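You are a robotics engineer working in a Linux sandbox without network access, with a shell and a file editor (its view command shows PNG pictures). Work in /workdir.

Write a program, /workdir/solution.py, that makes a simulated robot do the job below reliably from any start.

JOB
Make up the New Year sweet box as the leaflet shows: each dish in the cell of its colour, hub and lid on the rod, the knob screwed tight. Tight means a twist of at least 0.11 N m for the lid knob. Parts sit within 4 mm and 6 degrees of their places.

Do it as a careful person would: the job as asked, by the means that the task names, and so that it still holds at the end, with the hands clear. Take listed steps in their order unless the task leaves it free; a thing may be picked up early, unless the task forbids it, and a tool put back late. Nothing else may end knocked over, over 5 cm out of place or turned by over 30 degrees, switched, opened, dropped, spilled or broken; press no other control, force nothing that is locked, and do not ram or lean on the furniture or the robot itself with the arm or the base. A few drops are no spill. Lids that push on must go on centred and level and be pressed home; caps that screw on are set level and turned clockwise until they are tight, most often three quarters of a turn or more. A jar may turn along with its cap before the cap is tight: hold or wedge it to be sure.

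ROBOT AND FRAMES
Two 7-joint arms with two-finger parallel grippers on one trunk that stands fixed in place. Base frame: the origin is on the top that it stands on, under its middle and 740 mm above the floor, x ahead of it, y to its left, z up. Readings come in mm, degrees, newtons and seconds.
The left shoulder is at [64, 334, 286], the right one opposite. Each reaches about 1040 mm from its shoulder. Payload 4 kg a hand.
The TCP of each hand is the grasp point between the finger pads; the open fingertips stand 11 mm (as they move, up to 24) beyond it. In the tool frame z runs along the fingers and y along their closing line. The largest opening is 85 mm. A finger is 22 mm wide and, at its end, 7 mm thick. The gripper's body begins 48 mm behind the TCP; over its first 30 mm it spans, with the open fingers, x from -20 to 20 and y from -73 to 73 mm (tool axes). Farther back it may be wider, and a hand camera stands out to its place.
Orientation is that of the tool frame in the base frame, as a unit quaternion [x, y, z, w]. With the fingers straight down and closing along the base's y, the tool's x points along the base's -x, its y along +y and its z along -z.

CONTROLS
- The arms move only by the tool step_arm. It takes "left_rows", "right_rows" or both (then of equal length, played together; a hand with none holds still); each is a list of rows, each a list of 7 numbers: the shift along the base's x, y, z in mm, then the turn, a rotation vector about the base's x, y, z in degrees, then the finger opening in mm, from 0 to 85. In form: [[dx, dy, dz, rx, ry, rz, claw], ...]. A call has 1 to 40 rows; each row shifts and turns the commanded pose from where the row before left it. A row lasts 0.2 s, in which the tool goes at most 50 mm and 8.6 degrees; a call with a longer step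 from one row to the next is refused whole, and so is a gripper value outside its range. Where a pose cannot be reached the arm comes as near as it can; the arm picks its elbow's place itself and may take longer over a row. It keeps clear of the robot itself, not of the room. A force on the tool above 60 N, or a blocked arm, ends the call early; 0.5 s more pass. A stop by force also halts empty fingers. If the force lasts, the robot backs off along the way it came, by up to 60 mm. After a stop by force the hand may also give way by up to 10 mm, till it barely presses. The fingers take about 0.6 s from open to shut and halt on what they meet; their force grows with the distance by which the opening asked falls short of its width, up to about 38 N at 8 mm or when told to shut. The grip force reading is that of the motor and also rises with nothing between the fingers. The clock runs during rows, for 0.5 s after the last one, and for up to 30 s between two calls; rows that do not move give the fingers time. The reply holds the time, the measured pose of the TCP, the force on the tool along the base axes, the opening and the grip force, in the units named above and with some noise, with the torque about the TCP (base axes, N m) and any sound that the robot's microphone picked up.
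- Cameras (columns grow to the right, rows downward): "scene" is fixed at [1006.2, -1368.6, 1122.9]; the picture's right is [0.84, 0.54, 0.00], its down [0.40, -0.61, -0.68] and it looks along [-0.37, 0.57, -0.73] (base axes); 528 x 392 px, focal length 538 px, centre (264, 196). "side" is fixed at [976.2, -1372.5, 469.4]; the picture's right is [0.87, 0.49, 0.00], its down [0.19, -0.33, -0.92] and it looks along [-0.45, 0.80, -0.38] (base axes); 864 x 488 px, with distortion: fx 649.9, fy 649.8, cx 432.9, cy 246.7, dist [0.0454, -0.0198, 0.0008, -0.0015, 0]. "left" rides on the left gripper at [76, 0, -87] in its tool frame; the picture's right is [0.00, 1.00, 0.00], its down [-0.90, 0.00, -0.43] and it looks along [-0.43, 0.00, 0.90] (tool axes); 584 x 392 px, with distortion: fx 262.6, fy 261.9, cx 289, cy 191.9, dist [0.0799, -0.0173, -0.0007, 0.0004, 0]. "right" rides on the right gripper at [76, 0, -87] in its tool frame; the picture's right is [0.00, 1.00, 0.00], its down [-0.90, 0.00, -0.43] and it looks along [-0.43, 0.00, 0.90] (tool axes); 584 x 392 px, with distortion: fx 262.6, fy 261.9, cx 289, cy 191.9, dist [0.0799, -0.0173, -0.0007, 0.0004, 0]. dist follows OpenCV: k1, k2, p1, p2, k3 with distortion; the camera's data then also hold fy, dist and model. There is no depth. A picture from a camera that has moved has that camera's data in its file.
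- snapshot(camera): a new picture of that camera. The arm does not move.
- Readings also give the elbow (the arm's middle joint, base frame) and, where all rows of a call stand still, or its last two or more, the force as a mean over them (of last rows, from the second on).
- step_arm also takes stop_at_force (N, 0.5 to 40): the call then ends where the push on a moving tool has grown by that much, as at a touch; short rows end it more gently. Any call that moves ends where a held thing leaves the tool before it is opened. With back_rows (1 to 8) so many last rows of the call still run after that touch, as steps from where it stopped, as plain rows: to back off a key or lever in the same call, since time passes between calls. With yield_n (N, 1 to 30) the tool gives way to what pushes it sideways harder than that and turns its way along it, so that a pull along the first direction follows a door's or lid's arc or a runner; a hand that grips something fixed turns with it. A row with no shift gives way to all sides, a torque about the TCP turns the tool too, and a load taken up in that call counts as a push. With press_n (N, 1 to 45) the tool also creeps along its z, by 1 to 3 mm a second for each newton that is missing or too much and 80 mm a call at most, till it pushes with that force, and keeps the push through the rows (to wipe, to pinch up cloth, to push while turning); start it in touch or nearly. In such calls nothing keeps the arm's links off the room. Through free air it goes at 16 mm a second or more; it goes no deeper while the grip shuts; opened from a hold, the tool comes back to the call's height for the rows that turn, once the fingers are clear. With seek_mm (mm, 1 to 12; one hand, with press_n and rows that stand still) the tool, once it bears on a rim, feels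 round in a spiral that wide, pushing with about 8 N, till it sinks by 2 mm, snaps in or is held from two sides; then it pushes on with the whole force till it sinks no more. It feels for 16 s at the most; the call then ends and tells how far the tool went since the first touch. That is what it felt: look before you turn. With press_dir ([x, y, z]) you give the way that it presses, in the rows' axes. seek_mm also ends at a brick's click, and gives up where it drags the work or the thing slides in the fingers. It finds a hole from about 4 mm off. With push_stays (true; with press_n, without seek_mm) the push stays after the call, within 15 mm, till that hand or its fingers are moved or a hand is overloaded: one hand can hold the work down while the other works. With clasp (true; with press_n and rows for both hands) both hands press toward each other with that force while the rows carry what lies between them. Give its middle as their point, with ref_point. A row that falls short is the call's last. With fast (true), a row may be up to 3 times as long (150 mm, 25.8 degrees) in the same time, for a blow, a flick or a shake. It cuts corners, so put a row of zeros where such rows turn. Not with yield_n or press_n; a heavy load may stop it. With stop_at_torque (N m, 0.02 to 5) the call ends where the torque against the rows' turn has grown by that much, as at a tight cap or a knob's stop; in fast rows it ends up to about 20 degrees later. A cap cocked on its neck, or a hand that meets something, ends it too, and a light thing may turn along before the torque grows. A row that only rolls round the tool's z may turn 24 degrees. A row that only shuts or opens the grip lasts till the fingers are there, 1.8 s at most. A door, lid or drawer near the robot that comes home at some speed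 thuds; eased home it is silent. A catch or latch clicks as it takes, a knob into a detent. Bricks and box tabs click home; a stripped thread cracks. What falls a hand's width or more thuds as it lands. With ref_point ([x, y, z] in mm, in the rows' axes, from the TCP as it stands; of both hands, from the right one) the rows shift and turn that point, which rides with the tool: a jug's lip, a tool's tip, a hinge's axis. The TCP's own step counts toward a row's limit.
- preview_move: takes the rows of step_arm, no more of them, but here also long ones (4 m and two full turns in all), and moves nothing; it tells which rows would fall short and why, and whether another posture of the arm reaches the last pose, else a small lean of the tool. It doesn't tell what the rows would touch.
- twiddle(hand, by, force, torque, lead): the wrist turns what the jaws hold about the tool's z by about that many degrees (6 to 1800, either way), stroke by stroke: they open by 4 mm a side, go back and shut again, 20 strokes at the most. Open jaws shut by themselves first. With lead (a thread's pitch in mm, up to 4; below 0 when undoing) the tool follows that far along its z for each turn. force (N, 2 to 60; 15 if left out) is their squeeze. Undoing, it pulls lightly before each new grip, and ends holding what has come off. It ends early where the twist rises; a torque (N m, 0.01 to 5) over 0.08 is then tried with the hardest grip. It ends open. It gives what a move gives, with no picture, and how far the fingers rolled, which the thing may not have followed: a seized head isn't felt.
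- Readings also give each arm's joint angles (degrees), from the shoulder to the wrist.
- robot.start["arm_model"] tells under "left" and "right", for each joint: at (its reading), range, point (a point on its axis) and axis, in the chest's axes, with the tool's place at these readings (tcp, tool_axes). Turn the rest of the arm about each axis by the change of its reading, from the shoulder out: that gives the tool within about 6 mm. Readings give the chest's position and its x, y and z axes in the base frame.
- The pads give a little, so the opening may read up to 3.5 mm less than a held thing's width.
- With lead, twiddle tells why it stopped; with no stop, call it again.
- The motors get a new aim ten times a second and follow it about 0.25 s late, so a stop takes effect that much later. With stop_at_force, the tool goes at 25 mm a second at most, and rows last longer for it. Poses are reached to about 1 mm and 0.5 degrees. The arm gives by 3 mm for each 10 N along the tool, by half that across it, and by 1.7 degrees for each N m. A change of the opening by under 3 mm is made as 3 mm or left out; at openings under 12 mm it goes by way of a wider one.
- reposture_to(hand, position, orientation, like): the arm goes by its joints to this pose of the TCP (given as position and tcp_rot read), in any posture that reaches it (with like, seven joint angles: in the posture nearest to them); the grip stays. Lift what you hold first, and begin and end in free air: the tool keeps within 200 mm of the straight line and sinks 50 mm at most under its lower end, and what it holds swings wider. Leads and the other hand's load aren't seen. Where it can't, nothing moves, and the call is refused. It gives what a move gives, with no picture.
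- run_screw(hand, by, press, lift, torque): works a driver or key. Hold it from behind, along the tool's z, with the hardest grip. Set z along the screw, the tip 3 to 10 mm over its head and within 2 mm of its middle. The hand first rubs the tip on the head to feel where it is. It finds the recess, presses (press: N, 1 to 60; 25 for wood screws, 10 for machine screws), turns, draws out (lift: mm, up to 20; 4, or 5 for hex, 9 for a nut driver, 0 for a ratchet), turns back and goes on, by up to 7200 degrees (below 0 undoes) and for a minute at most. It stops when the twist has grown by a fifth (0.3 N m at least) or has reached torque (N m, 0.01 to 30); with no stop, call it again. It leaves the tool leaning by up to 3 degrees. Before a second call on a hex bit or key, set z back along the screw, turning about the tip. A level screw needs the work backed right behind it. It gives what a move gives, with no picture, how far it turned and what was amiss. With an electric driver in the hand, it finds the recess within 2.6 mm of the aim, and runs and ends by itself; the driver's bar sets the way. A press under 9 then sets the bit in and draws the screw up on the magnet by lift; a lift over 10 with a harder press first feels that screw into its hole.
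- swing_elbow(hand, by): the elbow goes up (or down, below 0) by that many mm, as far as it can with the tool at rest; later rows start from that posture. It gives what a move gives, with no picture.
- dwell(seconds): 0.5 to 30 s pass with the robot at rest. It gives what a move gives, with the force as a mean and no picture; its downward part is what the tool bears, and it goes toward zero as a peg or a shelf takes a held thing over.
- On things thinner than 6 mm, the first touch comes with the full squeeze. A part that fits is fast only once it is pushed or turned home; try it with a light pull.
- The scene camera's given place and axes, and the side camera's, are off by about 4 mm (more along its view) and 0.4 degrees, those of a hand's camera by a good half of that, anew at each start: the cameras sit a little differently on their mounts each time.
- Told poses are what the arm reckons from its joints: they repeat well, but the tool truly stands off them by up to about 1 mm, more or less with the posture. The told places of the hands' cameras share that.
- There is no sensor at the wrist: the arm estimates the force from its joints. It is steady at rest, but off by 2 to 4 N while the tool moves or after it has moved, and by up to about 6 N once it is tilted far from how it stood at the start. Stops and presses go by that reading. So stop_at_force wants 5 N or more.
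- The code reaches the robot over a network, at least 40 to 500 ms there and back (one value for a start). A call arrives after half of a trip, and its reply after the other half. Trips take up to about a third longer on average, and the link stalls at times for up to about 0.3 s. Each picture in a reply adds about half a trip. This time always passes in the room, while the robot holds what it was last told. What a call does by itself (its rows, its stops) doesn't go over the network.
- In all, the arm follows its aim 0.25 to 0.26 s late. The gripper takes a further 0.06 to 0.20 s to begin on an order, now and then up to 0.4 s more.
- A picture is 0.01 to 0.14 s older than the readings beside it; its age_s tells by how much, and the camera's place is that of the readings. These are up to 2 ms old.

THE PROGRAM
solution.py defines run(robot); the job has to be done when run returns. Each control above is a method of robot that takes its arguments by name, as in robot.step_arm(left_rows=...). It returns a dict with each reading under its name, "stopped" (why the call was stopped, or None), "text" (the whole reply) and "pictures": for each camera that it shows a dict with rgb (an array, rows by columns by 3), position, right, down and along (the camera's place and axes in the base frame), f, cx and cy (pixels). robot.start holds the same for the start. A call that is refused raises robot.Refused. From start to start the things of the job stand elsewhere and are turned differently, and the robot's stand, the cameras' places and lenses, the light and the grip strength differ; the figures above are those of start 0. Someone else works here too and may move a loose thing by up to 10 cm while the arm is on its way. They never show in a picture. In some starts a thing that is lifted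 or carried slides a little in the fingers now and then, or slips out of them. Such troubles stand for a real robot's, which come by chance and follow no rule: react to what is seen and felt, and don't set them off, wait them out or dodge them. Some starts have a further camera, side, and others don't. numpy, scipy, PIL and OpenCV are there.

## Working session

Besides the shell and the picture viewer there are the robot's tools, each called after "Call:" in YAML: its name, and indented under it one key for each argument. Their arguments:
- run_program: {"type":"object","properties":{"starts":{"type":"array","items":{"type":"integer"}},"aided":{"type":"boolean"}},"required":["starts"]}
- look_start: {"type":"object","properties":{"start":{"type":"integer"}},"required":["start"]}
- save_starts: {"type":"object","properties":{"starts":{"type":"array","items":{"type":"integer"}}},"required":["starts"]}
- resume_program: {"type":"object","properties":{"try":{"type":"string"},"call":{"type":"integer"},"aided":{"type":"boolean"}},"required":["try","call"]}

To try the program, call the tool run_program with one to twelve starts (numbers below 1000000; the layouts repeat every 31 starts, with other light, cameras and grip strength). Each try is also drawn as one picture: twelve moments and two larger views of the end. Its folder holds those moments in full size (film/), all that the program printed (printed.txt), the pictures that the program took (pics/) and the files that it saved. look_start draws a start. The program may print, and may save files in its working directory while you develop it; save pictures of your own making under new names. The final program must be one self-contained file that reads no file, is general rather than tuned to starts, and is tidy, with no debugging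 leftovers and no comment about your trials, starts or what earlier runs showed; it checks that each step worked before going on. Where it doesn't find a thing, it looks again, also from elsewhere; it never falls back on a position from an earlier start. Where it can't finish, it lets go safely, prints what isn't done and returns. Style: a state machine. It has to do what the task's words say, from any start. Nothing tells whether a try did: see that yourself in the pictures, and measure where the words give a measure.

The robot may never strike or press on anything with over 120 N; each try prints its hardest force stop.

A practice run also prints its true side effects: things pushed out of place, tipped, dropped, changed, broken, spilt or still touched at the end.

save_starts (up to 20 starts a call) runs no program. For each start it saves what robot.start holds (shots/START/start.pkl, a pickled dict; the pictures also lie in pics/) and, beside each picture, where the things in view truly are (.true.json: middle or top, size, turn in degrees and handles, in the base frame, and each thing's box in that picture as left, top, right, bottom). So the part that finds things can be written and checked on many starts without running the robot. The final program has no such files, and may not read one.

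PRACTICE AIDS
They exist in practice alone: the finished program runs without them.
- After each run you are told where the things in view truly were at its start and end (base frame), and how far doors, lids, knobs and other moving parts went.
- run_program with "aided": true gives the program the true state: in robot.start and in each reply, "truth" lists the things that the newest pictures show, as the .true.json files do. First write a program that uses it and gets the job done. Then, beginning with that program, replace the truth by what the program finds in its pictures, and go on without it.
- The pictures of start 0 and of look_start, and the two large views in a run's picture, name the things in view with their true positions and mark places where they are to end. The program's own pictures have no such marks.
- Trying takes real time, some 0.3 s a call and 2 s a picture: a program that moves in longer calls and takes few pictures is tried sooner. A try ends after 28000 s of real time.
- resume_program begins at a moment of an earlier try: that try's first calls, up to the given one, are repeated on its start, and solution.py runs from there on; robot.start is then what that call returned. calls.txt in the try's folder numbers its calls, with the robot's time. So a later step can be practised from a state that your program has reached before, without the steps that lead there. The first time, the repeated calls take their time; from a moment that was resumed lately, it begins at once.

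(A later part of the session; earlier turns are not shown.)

```bash
cd /workdir; cat src/4_arm.py src/5_planning.py
```

```text
# --------------------------------------------------------------------------------------------- arm

class Trouble(Exception):
    """A step did not go as planned."""


class OutOfReach(Trouble):
    """The working arm has no way to get there."""


class Dropped(Trouble):
    """The held part has left the fingers."""


UPPER_ARM, FOREARM, HAND_LENGTH = 421.0, 314.0, 310.0
OPEN = 85.0
FREE_HEIGHT = 135.0     # with the TCP this high the empty hand passes over the rod
MOST_ROWS = 40


class Arm:
    """One arm with its hand and camera. aim is the pose last asked for, tool the one last read."""

    def __init__(self, robot, side):
        self.robot, self.side = robot, side
        model = robot.start["arm_model"][side]
        chest = pose_of(robot.start["chest position"], np.transpose(robot.start["chest axes"]))
        self.shoulder = carry_points(chest, [*model["point"][0][:2], model["point"][1][2]])
        self.roll_sense = -np.sign(np.dot(model["axis"][6], model["tool_axes"][2]))
        self.read(robot.start)
        self.aim, self.claw, self.load = self.tool, OPEN, None
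        self.mount, self.white, self.calibrated = np.eye(4), np.ones(3), False

    def read(self, reply):
        turn = Rotation.from_quat(reply[f"{self.side}_tcp_rot"]).as_matrix()
        self.tool = pose_of(reply[f"{self.side}_position"], turn)
        self.gap = reply[f"{self.side}_finger_gap"]
        self.last_joint = reply[f"{self.side}_joint angles"][6] * self.roll_sense

    def look(self):
        shot = self.robot.snapshot(camera=self.side)["pictures"][self.side]
        return Picture(shot, self.tool, self.gap, self.mount)

    # Where the arm can go

    def polar(self, point):
        offset = np.subtract(point[:2], self.shoulder[:2])
        return float(np.hypot(*offset)), bearing(offset)

    def roll(self, pose):
        """The hand's turn about the vertical: 0 with the camera outward, the middle of the last joint's range."""
        return wrapped(bearing(pose[:3, 1]) + 90 - self.polar(pose[:3, 3])[1])

    def stance(self, point, roll, lean=0.0):
        """The tool at a point, fingers down; a positive lean raises the camera."""
        return upright(point, self.polar(point)[1] + roll + 180) @ pose_of(turn=(0, 180 + lean, 0))

    def strain(self, pose):
        """Nothing for an easy pose, growing toward the arm's limits and infinite beyond them."""
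        wrist = pose[:3, 3] - HAND_LENGTH * pose[:3, 2] - self.shoulder
        span, roll = np.linalg.norm(wrist), abs(self.roll(pose))
        if not 255 < span < 725 or roll > 165:
            return np.inf
        pitch = np.arcsin(wrist[2] / span) - np.arccos((FOREARM ** 2 + span ** 2 - UPPER_ARM ** 2) / (2 * FOREARM * span))
        bend = angle_between(np.cos(pitch) * heading(bearing(wrist)) + np.sin(pitch) * UP, pose[:3, 2])
        return (excess(span, 685, 20) + excess(285, span, 20) + excess(roll, 125, 25) + excess(22, bend, 15)
                + excess(bend, 100, 5) + excess(200, np.hypot(*wrist[:2]), 40))

    def arc(self, start, goal, pace):
        """Poses a row apart that swing round the arm's base and never roll past the joint's end."""
        (radius, azimuth), (goal_radius, goal_azimuth) = self.polar(start[:3, 3]), self.polar(goal[:3, 3])
        reach, swing, rise = goal_radius - radius, goal_azimuth - azimuth, goal[2, 3] - start[2, 3]
        spin = self.roll(goal) - self.roll(start) + swing
        spun = upright((0, 0, 0), spin) @ start
        tip = turn_between(spun, goal)
        length = np.linalg.norm([reach, np.radians(swing) * max(radius, goal_radius), rise])
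        count = int(np.ceil(max(length / pace, (abs(spin) + np.linalg.norm(tip)) / min(7.5, pace / 4), 0.1)))
        poses = []
        for share in np.arange(1, count + 1) / count:
            pose = upright((0, 0, 0), (share - 1) * spin) @ pose_of(turn=share * tip) @ spun
            pose[:3, 3] = self.shoulder + (radius + share * reach) * heading(azimuth + share * swing)
            pose[2, 3] = start[2, 3] + share * rise
            poses.append(pose)
        return poses

    def route(self, goal, floor=lambda pose: FREE_HEIGHT):
        """Up, across and down to the goal; floor gives the TCP's least height on the way across."""
        def lifted(pose):
            return shifted(pose, max(0.0, floor(pose) - pose[2, 3]) * UP)

        pace = 24 if self.load else 38
        first, last = lifted(self.aim), lifted(goal)
        across = [lifted(pose) for pose in self.arc(first, last, pace)]
        return [*self.arc(self.aim, first, pace), first, *across, last, *self.arc(last, goal, pace)]

    def can_follow(self, poses):
        """Asks the robot whether the poses are in reach, one after the other."""
        poses = poses[::-max(2, int(np.ceil(len(poses) / MOST_ROWS)))][::-1]
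        rows = [[*(goal[:3, 3] - start[:3, 3]).tolist(), *turn_between(start, goal).tolist(), self.claw]
                for start, goal in zip([self.aim, *poses], poses)]
        try:
            return "fall short" not in self.robot.preview_move(**{f"{self.side}_rows": rows})["text"]
        except self.robot.Refused:
            return False

    # Moving

    def row_to(self, pose):
        shift, turn = (pose[:3, 3] - self.aim[:3, 3]).round(1), turn_between(self.aim, pose).round(1)
        self.aim = nudged(self.aim, np.r_[shift, turn], self.aim[:3, 3])
        return [*shift.tolist(), *turn.tolist(), self.claw]

    def play(self, poses, **options):
        """Takes the tool through the poses, a row each, and tells whether it got through."""
        for first in range(0, len(poses), MOST_ROWS):
            rows = [self.row_to(pose) for pose in poses[first:first + MOST_ROWS]]
            reply = self.robot.step_arm(**{f"{self.side}_rows": rows}, **options)
            self.read(reply)
            astray = distance(self.aim, self.tool) > 8 or np.linalg.norm(turn_between(self.aim, self.tool)) > 4
            if reply["stopped"] or astray:
                self.aim = self.tool
            if self.load and self.gap < self.load - 5:
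                self.load = None
                raise Dropped("it slipped out of the fingers")
            if reply["stopped"] or astray:
                return False
        return True

    def wait(self, rows, **options):
        return self.play([self.aim] * rows, **options)

    def follow(self, poses):
        """Moves through free air and comes to rest. Half of what the tool misses is put down to the aim."""
        if not self.play(poses + poses[-1:] * 2):
            self.wait(3)
            raise Trouble("the arm was held up on its way")
        miss = np.r_[self.tool[:3, 3] - self.aim[:3, 3], turn_between(self.aim, self.tool)]
        self.aim = nudged(self.aim, miss / 2, self.aim[:3, 3])

    def glide(self, goal, pace=20):
        self.follow(self.arc(self.aim, goal, pace))

    def rise(self, height, pace=15):
        self.glide(shifted(self.aim, height * UP), pace)

    def settle_at(self, goal, point=(0, 0, 0), within=0.35):
        """Brings a point of the tool exactly to where it lies in the goal, as seen from above."""
        for _ in range(4):
            self.glide(goal, 10)
            if np.linalg.norm((carry_points(goal, point) - carry_points(self.tool, point))[:2]) < within:
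                return

    def feel_to(self, goal, pace=2.5):
        """Creeps to the goal unless it bears on something before; tells how much of the way is left."""
        for _ in range(4):
            before = self.tool
            if self.play(self.arc(self.aim, goal, pace), stop_at_force=9):
                return 0.0
            if distance(before, self.tool) < 1.5:
                break
        return distance(self.tool, goal)

    def seek(self):
        """Feels round for the hole under a part that bears on its rim."""
        self.wait(3, press_n=8, seek_mm=4, press_dir=[0, 0, -1])
        self.aim = self.tool

    def shut_on(self, width):
        self.claw = 0.0
        self.wait(5)
        if abs(self.gap - width) > 3:
            raise Trouble(f"the fingers shut to {self.gap:.0f} mm, not {width:.0f}")
        self.load = width

    def open_to(self, claw):
        self.claw, self.load = min(float(claw), OPEN), None
        self.wait(5)

    def twiddle(self, by, lead, torque):
        """Turns what is between the fingers; tells how far they rolled, and whether the twist was reached."""
        reply = self.robot.twiddle(hand=self.side, by=by, force=20, torque=torque, lead=lead)
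        self.read(reply)
        self.aim, self.claw = self.tool, self.gap
        return abs(reply["fingers rolled"]), "twist" in (reply["stopped"] or "")

    def unwind(self):
        """Rolls the hand away from the end of its last joint."""
        if abs(self.last_joint) > 155:
            back = np.array([0, 0, 0, 0, 0, -6.0 * np.sign(self.last_joint)])
            self.follow([nudged(self.aim, rows * back, self.aim[:3, 3]) for rows in range(1, 6)])

    def park(self, work=None):
        """Draws the hand in and up, and swings it outward as far as it takes to clear the work."""
        self.unwind()
        azimuth, roll = self.polar(self.aim[:3, 3])[1], self.roll(self.aim)
        outward = np.sign(self.shoulder[1])
        for swing in range(0, 200, 10):
            spot = self.shoulder + 300 * heading(azimuth + outward * swing) + 115 * UP
            if swing == 0:
                self.glide(self.stance(spot, roll), 38)
            if work is None or np.linalg.norm(spot[:2] - work[:2]) > 540 or outward * azimuth + swing > 80:
                break
        self.glide(self.stance(spot, roll), 38)


# ---------------------------------------------------------------------------------------- planning

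CARRY_LOW, CARRY_HIGH = 72.0, 104.0     # heights at which a held part passes over the loose things, and over the rod
STAGING_COST = 6.0                      # of having to set a part down and take it anew


@dataclass(eq=False)
class Part:
    """A thing to be put into the box. seat is its place in the tray's frame, pose where it was last seen."""
    name: str
    shape: Shape
    tint: np.ndarray
    seat: np.ndarray
    entry: float                # the height in the tray's frame below which it may touch the box
    pose: np.ndarray = None
    placed: bool = False
    fell: bool = False
    setbacks: int = 0


CAMERA = np.array([76.0, 0.0, -87.0])
HAND_BALLS = np.array([(0, 55, -62, 20), (0, -55, -62, 20), (0, 0, -95, 45), (0, 0, -150, 48), (*CAMERA, 22),
                       (45, 0, -100, 22), (55, 0, -165, 35), (0, 0, -225, 48)], float)


def hand_balls(tool, gap):
    """The hand as balls: centres in the base frame, and radii."""
    tip, pad = fingertip(gap), gap / 2
    finger = [(7, pad + 3.5, tip - 4, 4), (-7, pad + 3.5, tip - 4, 4), (0, pad + 6, tip - 20, 11),
              (0, pad + 12, tip - 40, 15), (0, pad + 22, -38, 18)]
    balls = np.vstack([finger, np.multiply(finger, (1, -1, 1, 1)), HAND_BALLS])
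    return carry_points(tool, balls[:, :3]), balls[:, 3]


def grips(shape, pose):
    """Tool poses that hold the part's stem, each with a cost for leaning and for a shallow hold."""
    stem = shape.stem
    middle = (stem.bottom + stem.top) / 2
    band = np.linspace(stem.bottom, stem.top, 15) - middle
    for turn in range(0, 360, 15):
        for lean in (0, 8, -8, 16, -16, 24, -24, 30, -30, 36, -36, 42, -42, 48, -48):
            tool = pose @ upright(middle * UP, turn) @ pose_of(turn=(0, 180 + lean, 0))
            if tool[2, 2] > -0.5:
                continue
            sin, cos = np.sin(np.radians(lean)), np.cos(np.radians(lean))
            choices = []
            for aside in (0, 2.5, -2.5, 5, -5, 7, -7):
                ends = np.array([aside - 11, aside + 11])
                lowest = tool[2, 3] + (ends * tool[2, 0]).min() - abs(tool[2, 1]) * (stem.radius + 18)
                depth = min((middle - stem.keep_above + (ends * sin).min()) / cos, (MAT_TOP + 1.5 - lowest) / tool[2, 2])
                covered = np.mean((abs(band * sin - aside) < 9) & (-band * cos < depth))
                choices.append((excess(0.8, covered, 0.15) + (aside / 15) ** 2, aside, depth, covered))
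            cost, aside, depth, covered = min(choices)
            if covered > 0.35:
                cost += (lean / (18 if lean > 0 else 14)) ** 2
                yield tool @ pose_of((aside, 0, depth - fingertip(2 * stem.radius))), cost


def hover_over(tool, height=50):
    """The tool drawn up between its own fingers' planes."""
    way = UP - tool[2, 1] * tool[:3, 1]
    return shifted(tool, height * way / np.linalg.norm(way))


class Room:
    """What is known to stand where, and the poses that keep clear of it."""

    def __init__(self, arms):
        self.tray, self.mat, self.parts = None, None, []
        self.fixtures = [(0, 0, 1e5, MAT_TOP), (0, 0, 55, 300)] + [(*arm.shoulder[:2], 45, 300) for arm in arms]

    def move_tray(self, pose):
        self.tray = pose
        for part in self.parts:
            if part.placed:
                part.pose = pose @ part.seat

    def box(self):
        """The tray with the parts that are in it, as one thing."""
        return Assembly([(TRAY, np.eye(4)), *((part.shape, part.seat) for part in self.parts if part.placed)], TRAY_RIM)

    def on_tray(self, shape, pose):
        """Whether a thing at this pose reaches over the tray."""
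        return apart(pose, self.tray) < TRAY.radius + shape.radius

    def bodies(self, but=None):
        """The (shape, pose) pairs of all known things."""
        parts = [(part.shape, part.pose) for part in self.parts if part is not but and part.pose is not None]
        return parts + ([] if self.tray is None else [(TRAY, self.tray)])

    def bodies_near(self, pose, but=None):
        """Those that may hide some of a thing at this pose."""
        return [(shape, other) for shape, other in self.bodies(but) if apart(pose, other) < shape.radius + 90]

    def columns(self, but=None):
        return np.array(self.fixtures + [row for shape, pose in self.bodies(but) for row in shape.columns(pose)])

    def overhang(self, points):
        """How far the points lie outside the mat; negative inside it."""
        return (abs(carry_points(inverse(self.mat), points)[..., :2]) - MAT_HALF).max(-1)

    def hazard(self, tool, gap, columns):
        """The cost of coming near known things, or of sticking out low beyond the mat among unknown ones."""
        centres, radii = hand_balls(tool, gap)
        beside = np.linalg.norm(centres[:, None, :2] - columns[:, :2], axis=2) - columns[:, 2]
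        clearance = np.hypot(beside.clip(0), (centres[:, 2:] - columns[:, 3]).clip(0)).min(1) - radii
        if clearance.min() < 0.5:
            return np.inf
        cost = 2 * float((1 - clearance / radii.clip(0, 20)).clip(0).max()) ** 2
        if self.mat is not None:
            beyond = self.overhang(centres) + radii - 0.25 * centres[:, 2]
            cost += excess(beyond[centres[:, 2] - radii < 330].max(initial=0), 20, 45)
        return cost

    def viewpoints(self, arm, target, away, slant=0, unlike=()):
        """Tool poses, best first, from which the camera sees the target that far away and that far off the vertical."""
        columns, options = self.columns(), []
        for roll in range(-150, 151, 25):
            for lean in (-35, -20, -10, 0, 12, 24, 36, 48):
                for off_axis in (4, 12, 20):
                    sight = np.array([-np.sin(np.radians(off_axis)), 0, np.cos(np.radians(off_axis))])
                    tool = arm.stance(target, roll, lean) @ pose_of(-CAMERA - away * sight)
                    cost = arm.strain(tool)
                    if cost == np.inf:
                        continue
                    cost += self.hazard(tool, OPEN, columns) + ((abs(lean - off_axis) - slant) / 14) ** 2
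                    cost += ((off_axis - 12) / 9) ** 2 + (lean / 50) ** 2 + abs(roll - arm.roll(arm.aim)) / 200
                    cost += sum(excess(95, angle_between(tool[:3, 1], other.tool[:3, 1]), 35) for other in unlike)
                    options.append((cost, tool))
        return ranked(options)

    def set_downs(self, arm, part, hold, target, turns):
        """(cost, tool pose) pairs, best first, that bring a part so held to the target, turned by any of the turns."""
        columns, options = self.columns(but=part), []
        for turn in turns:
            tool = target @ upright((0, 0, 0), turn) @ inverse(hold)
            cost = max(arm.strain(tool), arm.strain(shifted(tool, (CARRY_HIGH - target[2, 3]) * UP)))
            if cost < np.inf:
                options.append((cost + self.hazard(tool, 2 * part.shape.stem.radius + 12, columns), tool))
        return sorted((option for option in options if option[0] < np.inf), key=lambda option: option[0])

    def seatings(self, arm, part, hold):
        turns = (0,) if part.shape.symmetry else range(0, 360, 20)
        return self.set_downs(arm, part, hold, self.tray @ part.seat, turns)

    def grasps(self, arm, part):
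        """Tool poses, best first, that take the part; those from which it can go straight to its seat are favoured."""
        columns, options = self.columns(but=part), []
        for tool, cost in grips(part.shape, part.pose):
            cost += max(arm.strain(tool), arm.strain(shifted(tool, (FREE_HEIGHT - tool[2, 3]) * UP)))
            if cost < np.inf:
                cost += self.hazard(tool, grasp_opening(part.shape), columns) + self.hazard(hover_over(tool), OPEN, columns) / 4
                options.append((cost + abs(arm.roll(tool) - arm.roll(arm.aim)) / 300, tool))
        totals = []
        for cost, tool in sorted(options, key=lambda option: option[0])[:60]:
            seatings = self.seatings(arm, part, inverse(tool) @ part.pose)
            totals.append((cost + min([STAGING_COST] + [seating[0] for seating in seatings]), tool))
        return ranked(totals)

    def free_spots(self, arm, part):
        """Bare places on the mat, best first, where a part can be set down and taken anew."""
        others = np.array([(*pose[:2, 3], shape.radius) for shape, pose in self.bodies(but=part)])
        options = []
        for x in np.arange(-MAT_HALF[0], MAT_HALF[0], 15):
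            for y in np.arange(-MAT_HALF[1], MAT_HALF[1], 15):
                spot = upright((*carry_points(self.mat, (x, y, 0))[:2], MAT_TOP))
                inside = -self.overhang(spot[:3, 3]) - part.shape.radius
                room = (np.linalg.norm(others[:, :2] - spot[:2, 3], axis=1) - others[:, 2]).min() - part.shape.radius
                if inside > 5 and room > 3:
                    radius = arm.polar(spot[:3, 3])[0]
                    options.append((excess(40, inside, 25) + excess(35, room, 12) + excess(300, radius, 30)
                                    + excess(radius, 600, 40) + apart(spot, arm.tool) / 200, spot))
        return ranked(options)

    def carry_floor(self, shape, hold):
        """For a part so held, the TCP's least height at a pose: over the loose things, and over the rod near it."""
        def floor(tool):
            pose = tool @ hold
            nearness = np.clip((shape.radius + 150 - apart(pose, self.tray)) / 45, 0, 1)
            sag = shape.radius * np.sin(np.radians(min(tilt_of(pose), 90)))
            return tool[2, 3] - pose[2, 3] + sag + CARRY_LOW + nearness * (CARRY_HIGH - CARRY_LOW)
        return floor


def grasp_opening(shape):
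    return 2 * shape.stem.radius + 22


def ranked(options):
    return [thing for cost, thing in sorted(options, key=lambda option: option[0]) if cost < np.inf]
```

```bash
cd /workdir; sed -n 1,330p src/6_job.py
```

```text
# --------------------------------------------------------------------------------------------- job

THREAD, PITCH = 3.0, 1.0    # how far the knob runs down the rod, and how far in one turn
TWIST = 0.18                # N m, with a margin over the 0.11 that counts as tight
CELLS = [upright(CELL_RADIUS * heading(yaw) + TRAY_FLOOR * UP, yaw) for yaw in range(0, 360, 45)]
LOOSE = leeway((5, 5, 5), (7, 7, 6))
GOOD_MERIT = 0.45
TINT_LIMIT = 0.3
MOST_SETBACKS = 12          # with any one part


def tint(hue, saturation):
    return saturation * heading(hue)[:2]


def leaflet_parts():
    """The parts in the order in which the leaflet puts them in. The dishes' cells are read off the tray."""
    dishes = (("kumquat", 26, 0.75), ("green raisin", 130, 0.55), ("melon seed", 0, 0.0), ("red date", 2, 0.78),
              ("haw candy", 330, 0.35), ("dried plum", 270, 0.6), ("lotus seed", 50, 0.7), ("peanut", 220, 0.7))
    return [Part("hub", HUB, tint(44, 0.72), upright(TRAY_FLOOR * UP), ROD_TOP),
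            *(Part(f"{name} dish", DISH, tint(hue, saturation), None, TRAY_RIM + 1) for name, hue, saturation in dishes),
            Part("lid", LID, tint(0, 0.65), upright(TRAY_RIM * UP), ROD_TOP - LID.stem.bottom),
            Part("knob", KNOB, tint(44, 0.72), upright((TRAY_RIM + LID.height + THREAD) * UP), ROD_TOP)]


def tipped(shape, pose, tilts):
    """Poses of a part round the same middle, tipped to all sides by each of the tilts."""
    middle = carry_points(pose, shape.middle)
    return [pose_of(middle, tilt * heading(way)) @ upright((0, 0, 0), bearing(pose[:3, 0])) @ pose_of(-shape.middle)
            for tilt in tilts for way in range(0, 360, 30)]


@dataclass
class Sighting:
    shape: Shape
    match: Match
    tint: np.ndarray


class State(Enum):
    CHOOSE = auto()
    FIND_TRAY = auto()
    TAKE_OVER = auto()
    FIND_MAT = auto()
    STUDY_TRAY = auto()
    SEARCH = auto()
    LOCATE = auto()
    TRACE = auto()
    PICK = auto()
    STAGE = auto()
    PLACE = auto()
    CHECK = auto()
    REVIEW = auto()
    SCREW = auto()
    UNSCREW = auto()
    RECOVER = auto()
    GIVE_UP = auto()
    DONE = auto()


class Job:
    """The state machine. Each state is the method of its name, which returns the next state."""

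    def __init__(self, robot):
        self.robot = robot
        self.arm, self.idle = Arm(robot, "right"), Arm(robot, "left")
        self.room = Room((self.arm, self.idle))
        self.parts = self.room.parts = leaflet_parts()
        self.dishes = [part for part in self.parts if part.shape is DISH]
        self.overviews = self.take_overviews()
        self.part, self.hold, self.pictures, self.trouble = None, None, [], None
        self.tray_known = self.reviewed = self.tight = False
        self.setbacks, self.turns = 0, 0.0

    def run(self):
        state = State.CHOOSE
        while state is not State.DONE:
            try:
                state = getattr(self, state.name.lower())()
            except (Trouble, self.robot.Refused) as trouble:
                print(f"{state.name.lower()}{f', {self.part.name}' if self.part else ''}: {trouble}")
                self.trouble, self.setbacks = trouble, self.setbacks + 1
                state = State.RECOVER if self.setbacks < 4 * MOST_SETBACKS else State.GIVE_UP

    def choose(self):
        if self.room.tray is None:
            return State.FIND_TRAY
        if self.room.mat is None:
            return State.FIND_MAT
        if not (self.tray_known and self.arm.calibrated):
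            return State.STUDY_TRAY
        self.part = next((part for part in self.parts if not part.placed), None)
        if self.part is None:
            return State.DONE if self.tight else State.SCREW
        if self.part.shape is LID and not self.reviewed:
            return State.REVIEW
        if self.part.pose is None:
            return State.SEARCH
        return State.TRACE if self.part.fell else State.LOCATE

    # Looking

    def view(self, target, away, slant=0, unlike=()):
        """A picture of the target from the best viewpoint that the arm can get to."""
        self.arm.claw = OPEN
        for tool in self.room.viewpoints(self.arm, target, away, slant, unlike)[:60:3]:
            route = self.arm.route(tool)
            if self.arm.can_follow(route):
                self.arm.follow(route)
                return self.arm.look()
        raise OutOfReach("there is no viewpoint in reach")

    def take_overviews(self):
        """Pictures of the whole table: from the fixed cameras, again with the arms drawn in, and from the raised hands."""
        fixed = [name for name in self.robot.start["pictures"] if name not in ("left", "right")]
        for _ in range(3):
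            for name in fixed:
                yield Picture(self.robot.snapshot(camera=name)["pictures"][name])
            for arm in (self.arm, self.idle):
                arm.park()
            for name in fixed:
                yield Picture(self.robot.snapshot(camera=name)["pictures"][name])
            for arm in (self.arm, self.idle):
                for azimuth in (-35, 10, 55):
                    spot = arm.shoulder + 330 * heading(np.sign(arm.shoulder[1]) * azimuth) + 130 * UP
                    route = arm.route(arm.stance(spot, 0, 35))
                    if arm.can_follow(route):
                        arm.follow(route)
                        yield arm.look()
                arm.park()

    def spot_tray(self, picture, near):
        """The match of the tray, with all that is in it, round a point, or None."""
        if any(dish.placed for dish in self.dishes):
            rims = PlanView(picture, near, 280, MAT_TOP + TRAY_RIM, 2.5).likenesses(LID, 0.2, 2)
            guesses = [upright((*rim[:2, 3], MAT_TOP), yaw) for rim, _ in rims for yaw in np.arange(0, 360, 7.5)]
        else:
            floors = PlanView(picture, near, 280, MAT_TOP + TRAY_FLOOR, 2.5).likenesses(TRAY, 0.25, 1)
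            guesses = [floor for floor, _ in floors]
        match = fit([picture], self.room.box(), guesses, leeway((8, 8, 3), (0.3, 0.3, 4))) if guesses else None
        return match if match and match.merit > 0.45 else None

    def find_tray(self):
        for picture in self.overviews:
            wheels = PlanView(picture, (300, 0), 1000, MAT_TOP + 10, 4).colour_wheels(3)
            matches = [match for match in (self.spot_tray(picture, wheel) for wheel in wheels) if match]
            if matches:
                self.room.move_tray(max(matches, key=lambda match: match.merit).pose)
                centre = self.room.tray[:3, 3]
                if self.idle.polar(centre)[0] < self.arm.polar(centre)[0] - 120:
                    self.arm, self.idle = self.idle, self.arm
                return State.TAKE_OVER
        return State.GIVE_UP

    def take_over(self):
        self.idle.park(self.room.tray[:3, 3])
        self.arm.unwind()
        return State.CHOOSE

    def find_mat(self):
        centre, pictures = self.room.tray[:3, 3], []
        while len(pictures) < 4:
            pictures.append(self.view(centre, 470, unlike=pictures[-1:]))
            if len(pictures) < 2:
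                continue
            first, *more = [PlanView(picture, centre, 620, MAT_TOP, 5) for picture in pictures]
            for guess, _ in first.likenesses(MAT, 0.4, 1, more):
                mat = fit(pictures, MAT, [guess], leeway((8, 8, 1), (0.1, 0.1, 1)))
                if mat.merit > 0.35 and (abs(carry_points(inverse(mat.pose), centre)[:2]) < MAT_HALF).all():
                    self.room.mat = mat.pose
                    return State.CHOOSE
        self.room.tray = None
        raise Trouble("the tray's mat is not in the pictures")

    def study_tray(self):
        """Measures the tray from all sides, which also calibrates the hand's camera, and reads its colours."""
        arm, room = self.arm, self.room
        pictures, poses = [], []
        for away, slant in ((340, 0), (270, 0), (270, 0), (270, 25)):
            picture = self.view(room.tray[:3, 3], away, slant, unlike=pictures[-2:])
            if not poses:
                match = self.spot_tray(picture, room.tray[:3, 3])
                if match is None:
                    room.tray = None
                    raise Trouble("the tray is not where it was seen")
                room.move_tray(match.pose)
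            pictures.append(picture)
            poses.append(fit([picture], room.box(), [room.tray], leeway((5, 5, 5), (1, 1, 2))).pose)
        mount, tray, spread = calibrate(pictures, poses)
        if spread > 0.8:
            raise Trouble("the views of the tray disagree")
        arm.mount, arm.calibrated = mount, True
        for picture in pictures:
            picture.set_mount(mount)
        room.move_tray(tray)
        self.read_cells(pictures)
        self.tray_known = True
        return State.CHOOSE

    def read_cells(self, pictures):
        """Gives each dish the cell of its colour. Where dishes are in already, it finds the tray's turn instead."""
        def colours(pose, paint):
            points = carry_points(pose, paint[:, :3])
            return np.vstack([picture.colours(points, [(TRAY, self.room.tray)]) for picture in pictures])

        def tints(samples):
            white = max((np.median(sample, axis=0) for sample in samples), key=min)
            return white / white.mean(), np.array([tint_of(sample, white) for sample in samples])

        wanted = np.array([dish.tint for dish in self.dishes])
        if not any(dish.placed for dish in self.dishes):
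            self.arm.white, seen = tints([colours(self.room.tray @ cell, CELL_PAINT) for cell in CELLS])
            _, cells = linear_sum_assignment(((wanted[:, None] - seen) ** 2).sum(2))
            for dish, cell in zip(self.dishes, cells):
                dish.seat, dish.tint = CELLS[cell], seen[cell]
            return
        readings = []
        for yaw in range(0, 360, 45):
            tray = self.room.tray @ upright((0, 0, 0), yaw)
            white, seen = tints([colours(tray @ dish.seat, DISH.paint if dish.placed else CELL_PAINT) for dish in self.dishes])
            readings.append((np.linalg.norm(seen - wanted), white, tray))
        _, self.arm.white, tray = min(readings, key=lambda reading: reading[0])
        self.room.move_tray(tray)

    def follow_tray(self, picture):
        """Measures the tray, with all that is in it, anew from where the hand is now."""
        room = self.room
        level = upright((*room.tray[:2, 3], MAT_TOP), bearing(room.tray[:3, 0]))
        cover = [(part.shape, part.pose) for part in self.parts
                 if not part.placed and part.pose is not None and room.on_tray(part.shape, part.pose)]
        match = fit([picture], room.box(), [level], leeway((1.5, 1.5, 0.5), (0.1, 0.1, 1)), cover, tries=6)
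        if match.merit < 0.55:
            moved = fit([picture], room.box(), [level], leeway((8, 8, 0.5), (0.1, 0.1, 6)), cover, tries=30)
            match = moved if moved.merit > match.merit + 0.05 else match
        if match.merit > 0.38:
            room.move_tray(match.pose)
        elif match.count > 60:
            self.tray_known = False
            raise Trouble("the tray is not where it was")

    def tint_at(self, pictures, shape, pose, others=()):
        """The tint that the pictures show where the shape has its colour, or None if that is out of view."""
        colours = np.vstack([picture.colours(shape.coloured(pose), [(shape, pose), *others]) for picture in pictures])
        return tint_of(colours, self.arm.white) if len(colours) > 10 else None

    def sightings(self, picture, part, centre, half):
        """All that the picture shows of the part's shape round a point, the tray aside."""
        shape, room = part.shape, self.room
        view = PlanView(picture, centre, half, MAT_TOP / 2 + shape.plan[0, 2], 2.5)
        guesses = [guess for guess, _ in view.likenesses(shape, 0.45, 12 if shape is DISH else 4)
                   if room.overhang(guess[:3, 3]) < 230 and apart(guess, room.tray) > TRAY.radius]
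        found = []
        for guess in guesses + ([] if part.pose is None else [part.pose]):
            match = fit([picture], shape, [guess, *tipped(shape, guess, (50,) if shape is KNOB else ())], LOOSE, tries=8)
            seen = self.tint_at([picture], shape, match.pose)
            if match.merit > GOOD_MERIT and seen is not None:
                found.append(Sighting(shape, match, seen))
        return found

    def identify(self, sightings):
        """Shares the sightings out among the loose parts by shape and colour."""
        loose = [part for part in self.parts if not part.placed]
        kept = []
        for sighting in sorted(sightings, key=lambda sighting: (sighting.shape is KNOB, -sighting.match.merit)):
            misses = [unlikeness(part.tint, sighting.tint) for part in loose if part.shape is sighting.shape]
            if min(misses) < TINT_LIMIT and all(apart(sighting.match.pose, other.match.pose) > 38 for other in kept):
                kept.append(sighting)
        costs = np.full((len(loose), len(kept) + len(loose)), 1.0)
        for row, part in enumerate(loose):
            for column, sighting in enumerate(kept):
                miss = unlikeness(part.tint, sighting.tint) if part.shape is sighting.shape else 1.0
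                costs[row, column] = 0.8 * (miss / TINT_LIMIT) ** 2 + 0.5 * max(0.0, 0.8 - sighting.match.merit)
        return {loose[row]: kept[column] for row, column in zip(*linear_sum_assignment(costs)) if column < len(kept)}

    def search(self):
        """Looks over the mat and round it till every loose part is seen, and from other sides for the one that is due."""
        room, sightings, pictures = self.room, [], []
        missing = [part for part in self.parts if not part.placed and part.pose is None]
        kinds = {part.shape: part for part in reversed(missing)}.values()
        rounds = ([(x, y) for x in (-300, 0, 300) for y in (-110, 110)],
                  [(x, y) for x in (-440, -150, 150, 440) for y in (-190, 0, 190)])
        for spots in rounds:
            targets = [carry_points(room.mat, (x, y, 0)) for x, y in spots]
            while targets and any(part.pose is None for part in missing):
                targets.sort(key=lambda target: -np.linalg.norm(target - self.arm.tool[:3, 3]))
                target = targets.pop()
                try:
                    picture = self.view(target, 400, unlike=pictures[-1:] if spots is rounds[1] else ())
                except OutOfReach:
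                    continue
                pictures.append(picture)
                for part in kinds:
                    sightings += self.sightings(picture, part, target, 330)
                named = self.identify(sightings)
                for part in missing:
                    part.pose = named[part].match.pose if part in named else None
            if self.part.pose is not None:
                self.part.fell = False
                return State.LOCATE
        if self.part.fell:
            self.part.pose = room.tray
        raise OutOfReach("it is nowhere to be seen")

    def locate(self):
        """Takes a close look at the part that is due; someone may have moved it."""
        part = self.part
        for _ in range(3):
            centre = carry_points(part.pose, part.shape.deck * UP)
            self.pictures = [self.view(centre, 190 + part.shape.radius)]
            sighting = self.identify(self.sightings(self.pictures[0], part, centre, 130 + part.shape.radius)).get(part)
            if sighting is None:
                break
            moved, part.pose = apart(part.pose, sighting.match.pose), sighting.match.pose
            if moved < 40:
                if part.shape is KNOB:
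                    self.study_knob()
                return State.PICK
        part.pose = None
        raise Trouble("it is not where it was last seen")

    def trace(self):
        """Looks from two sides for a part that has fallen or sits badly; it may lie askew, also on other things."""
        part, shape, room = self.part, self.part.shape, self.room
        centre, seat = carry_points(part.pose, shape.middle), room.tray @ part.seat
        pictures = self.pictures = [self.view(centre, 220 + shape.radius)]
        pictures.append(self.view(centre, 190 + shape.radius, 20, unlike=pictures))
        guesses = [part.pose, seat]
        for picture in pictures:
            for level in range(5, 80, 18):
```

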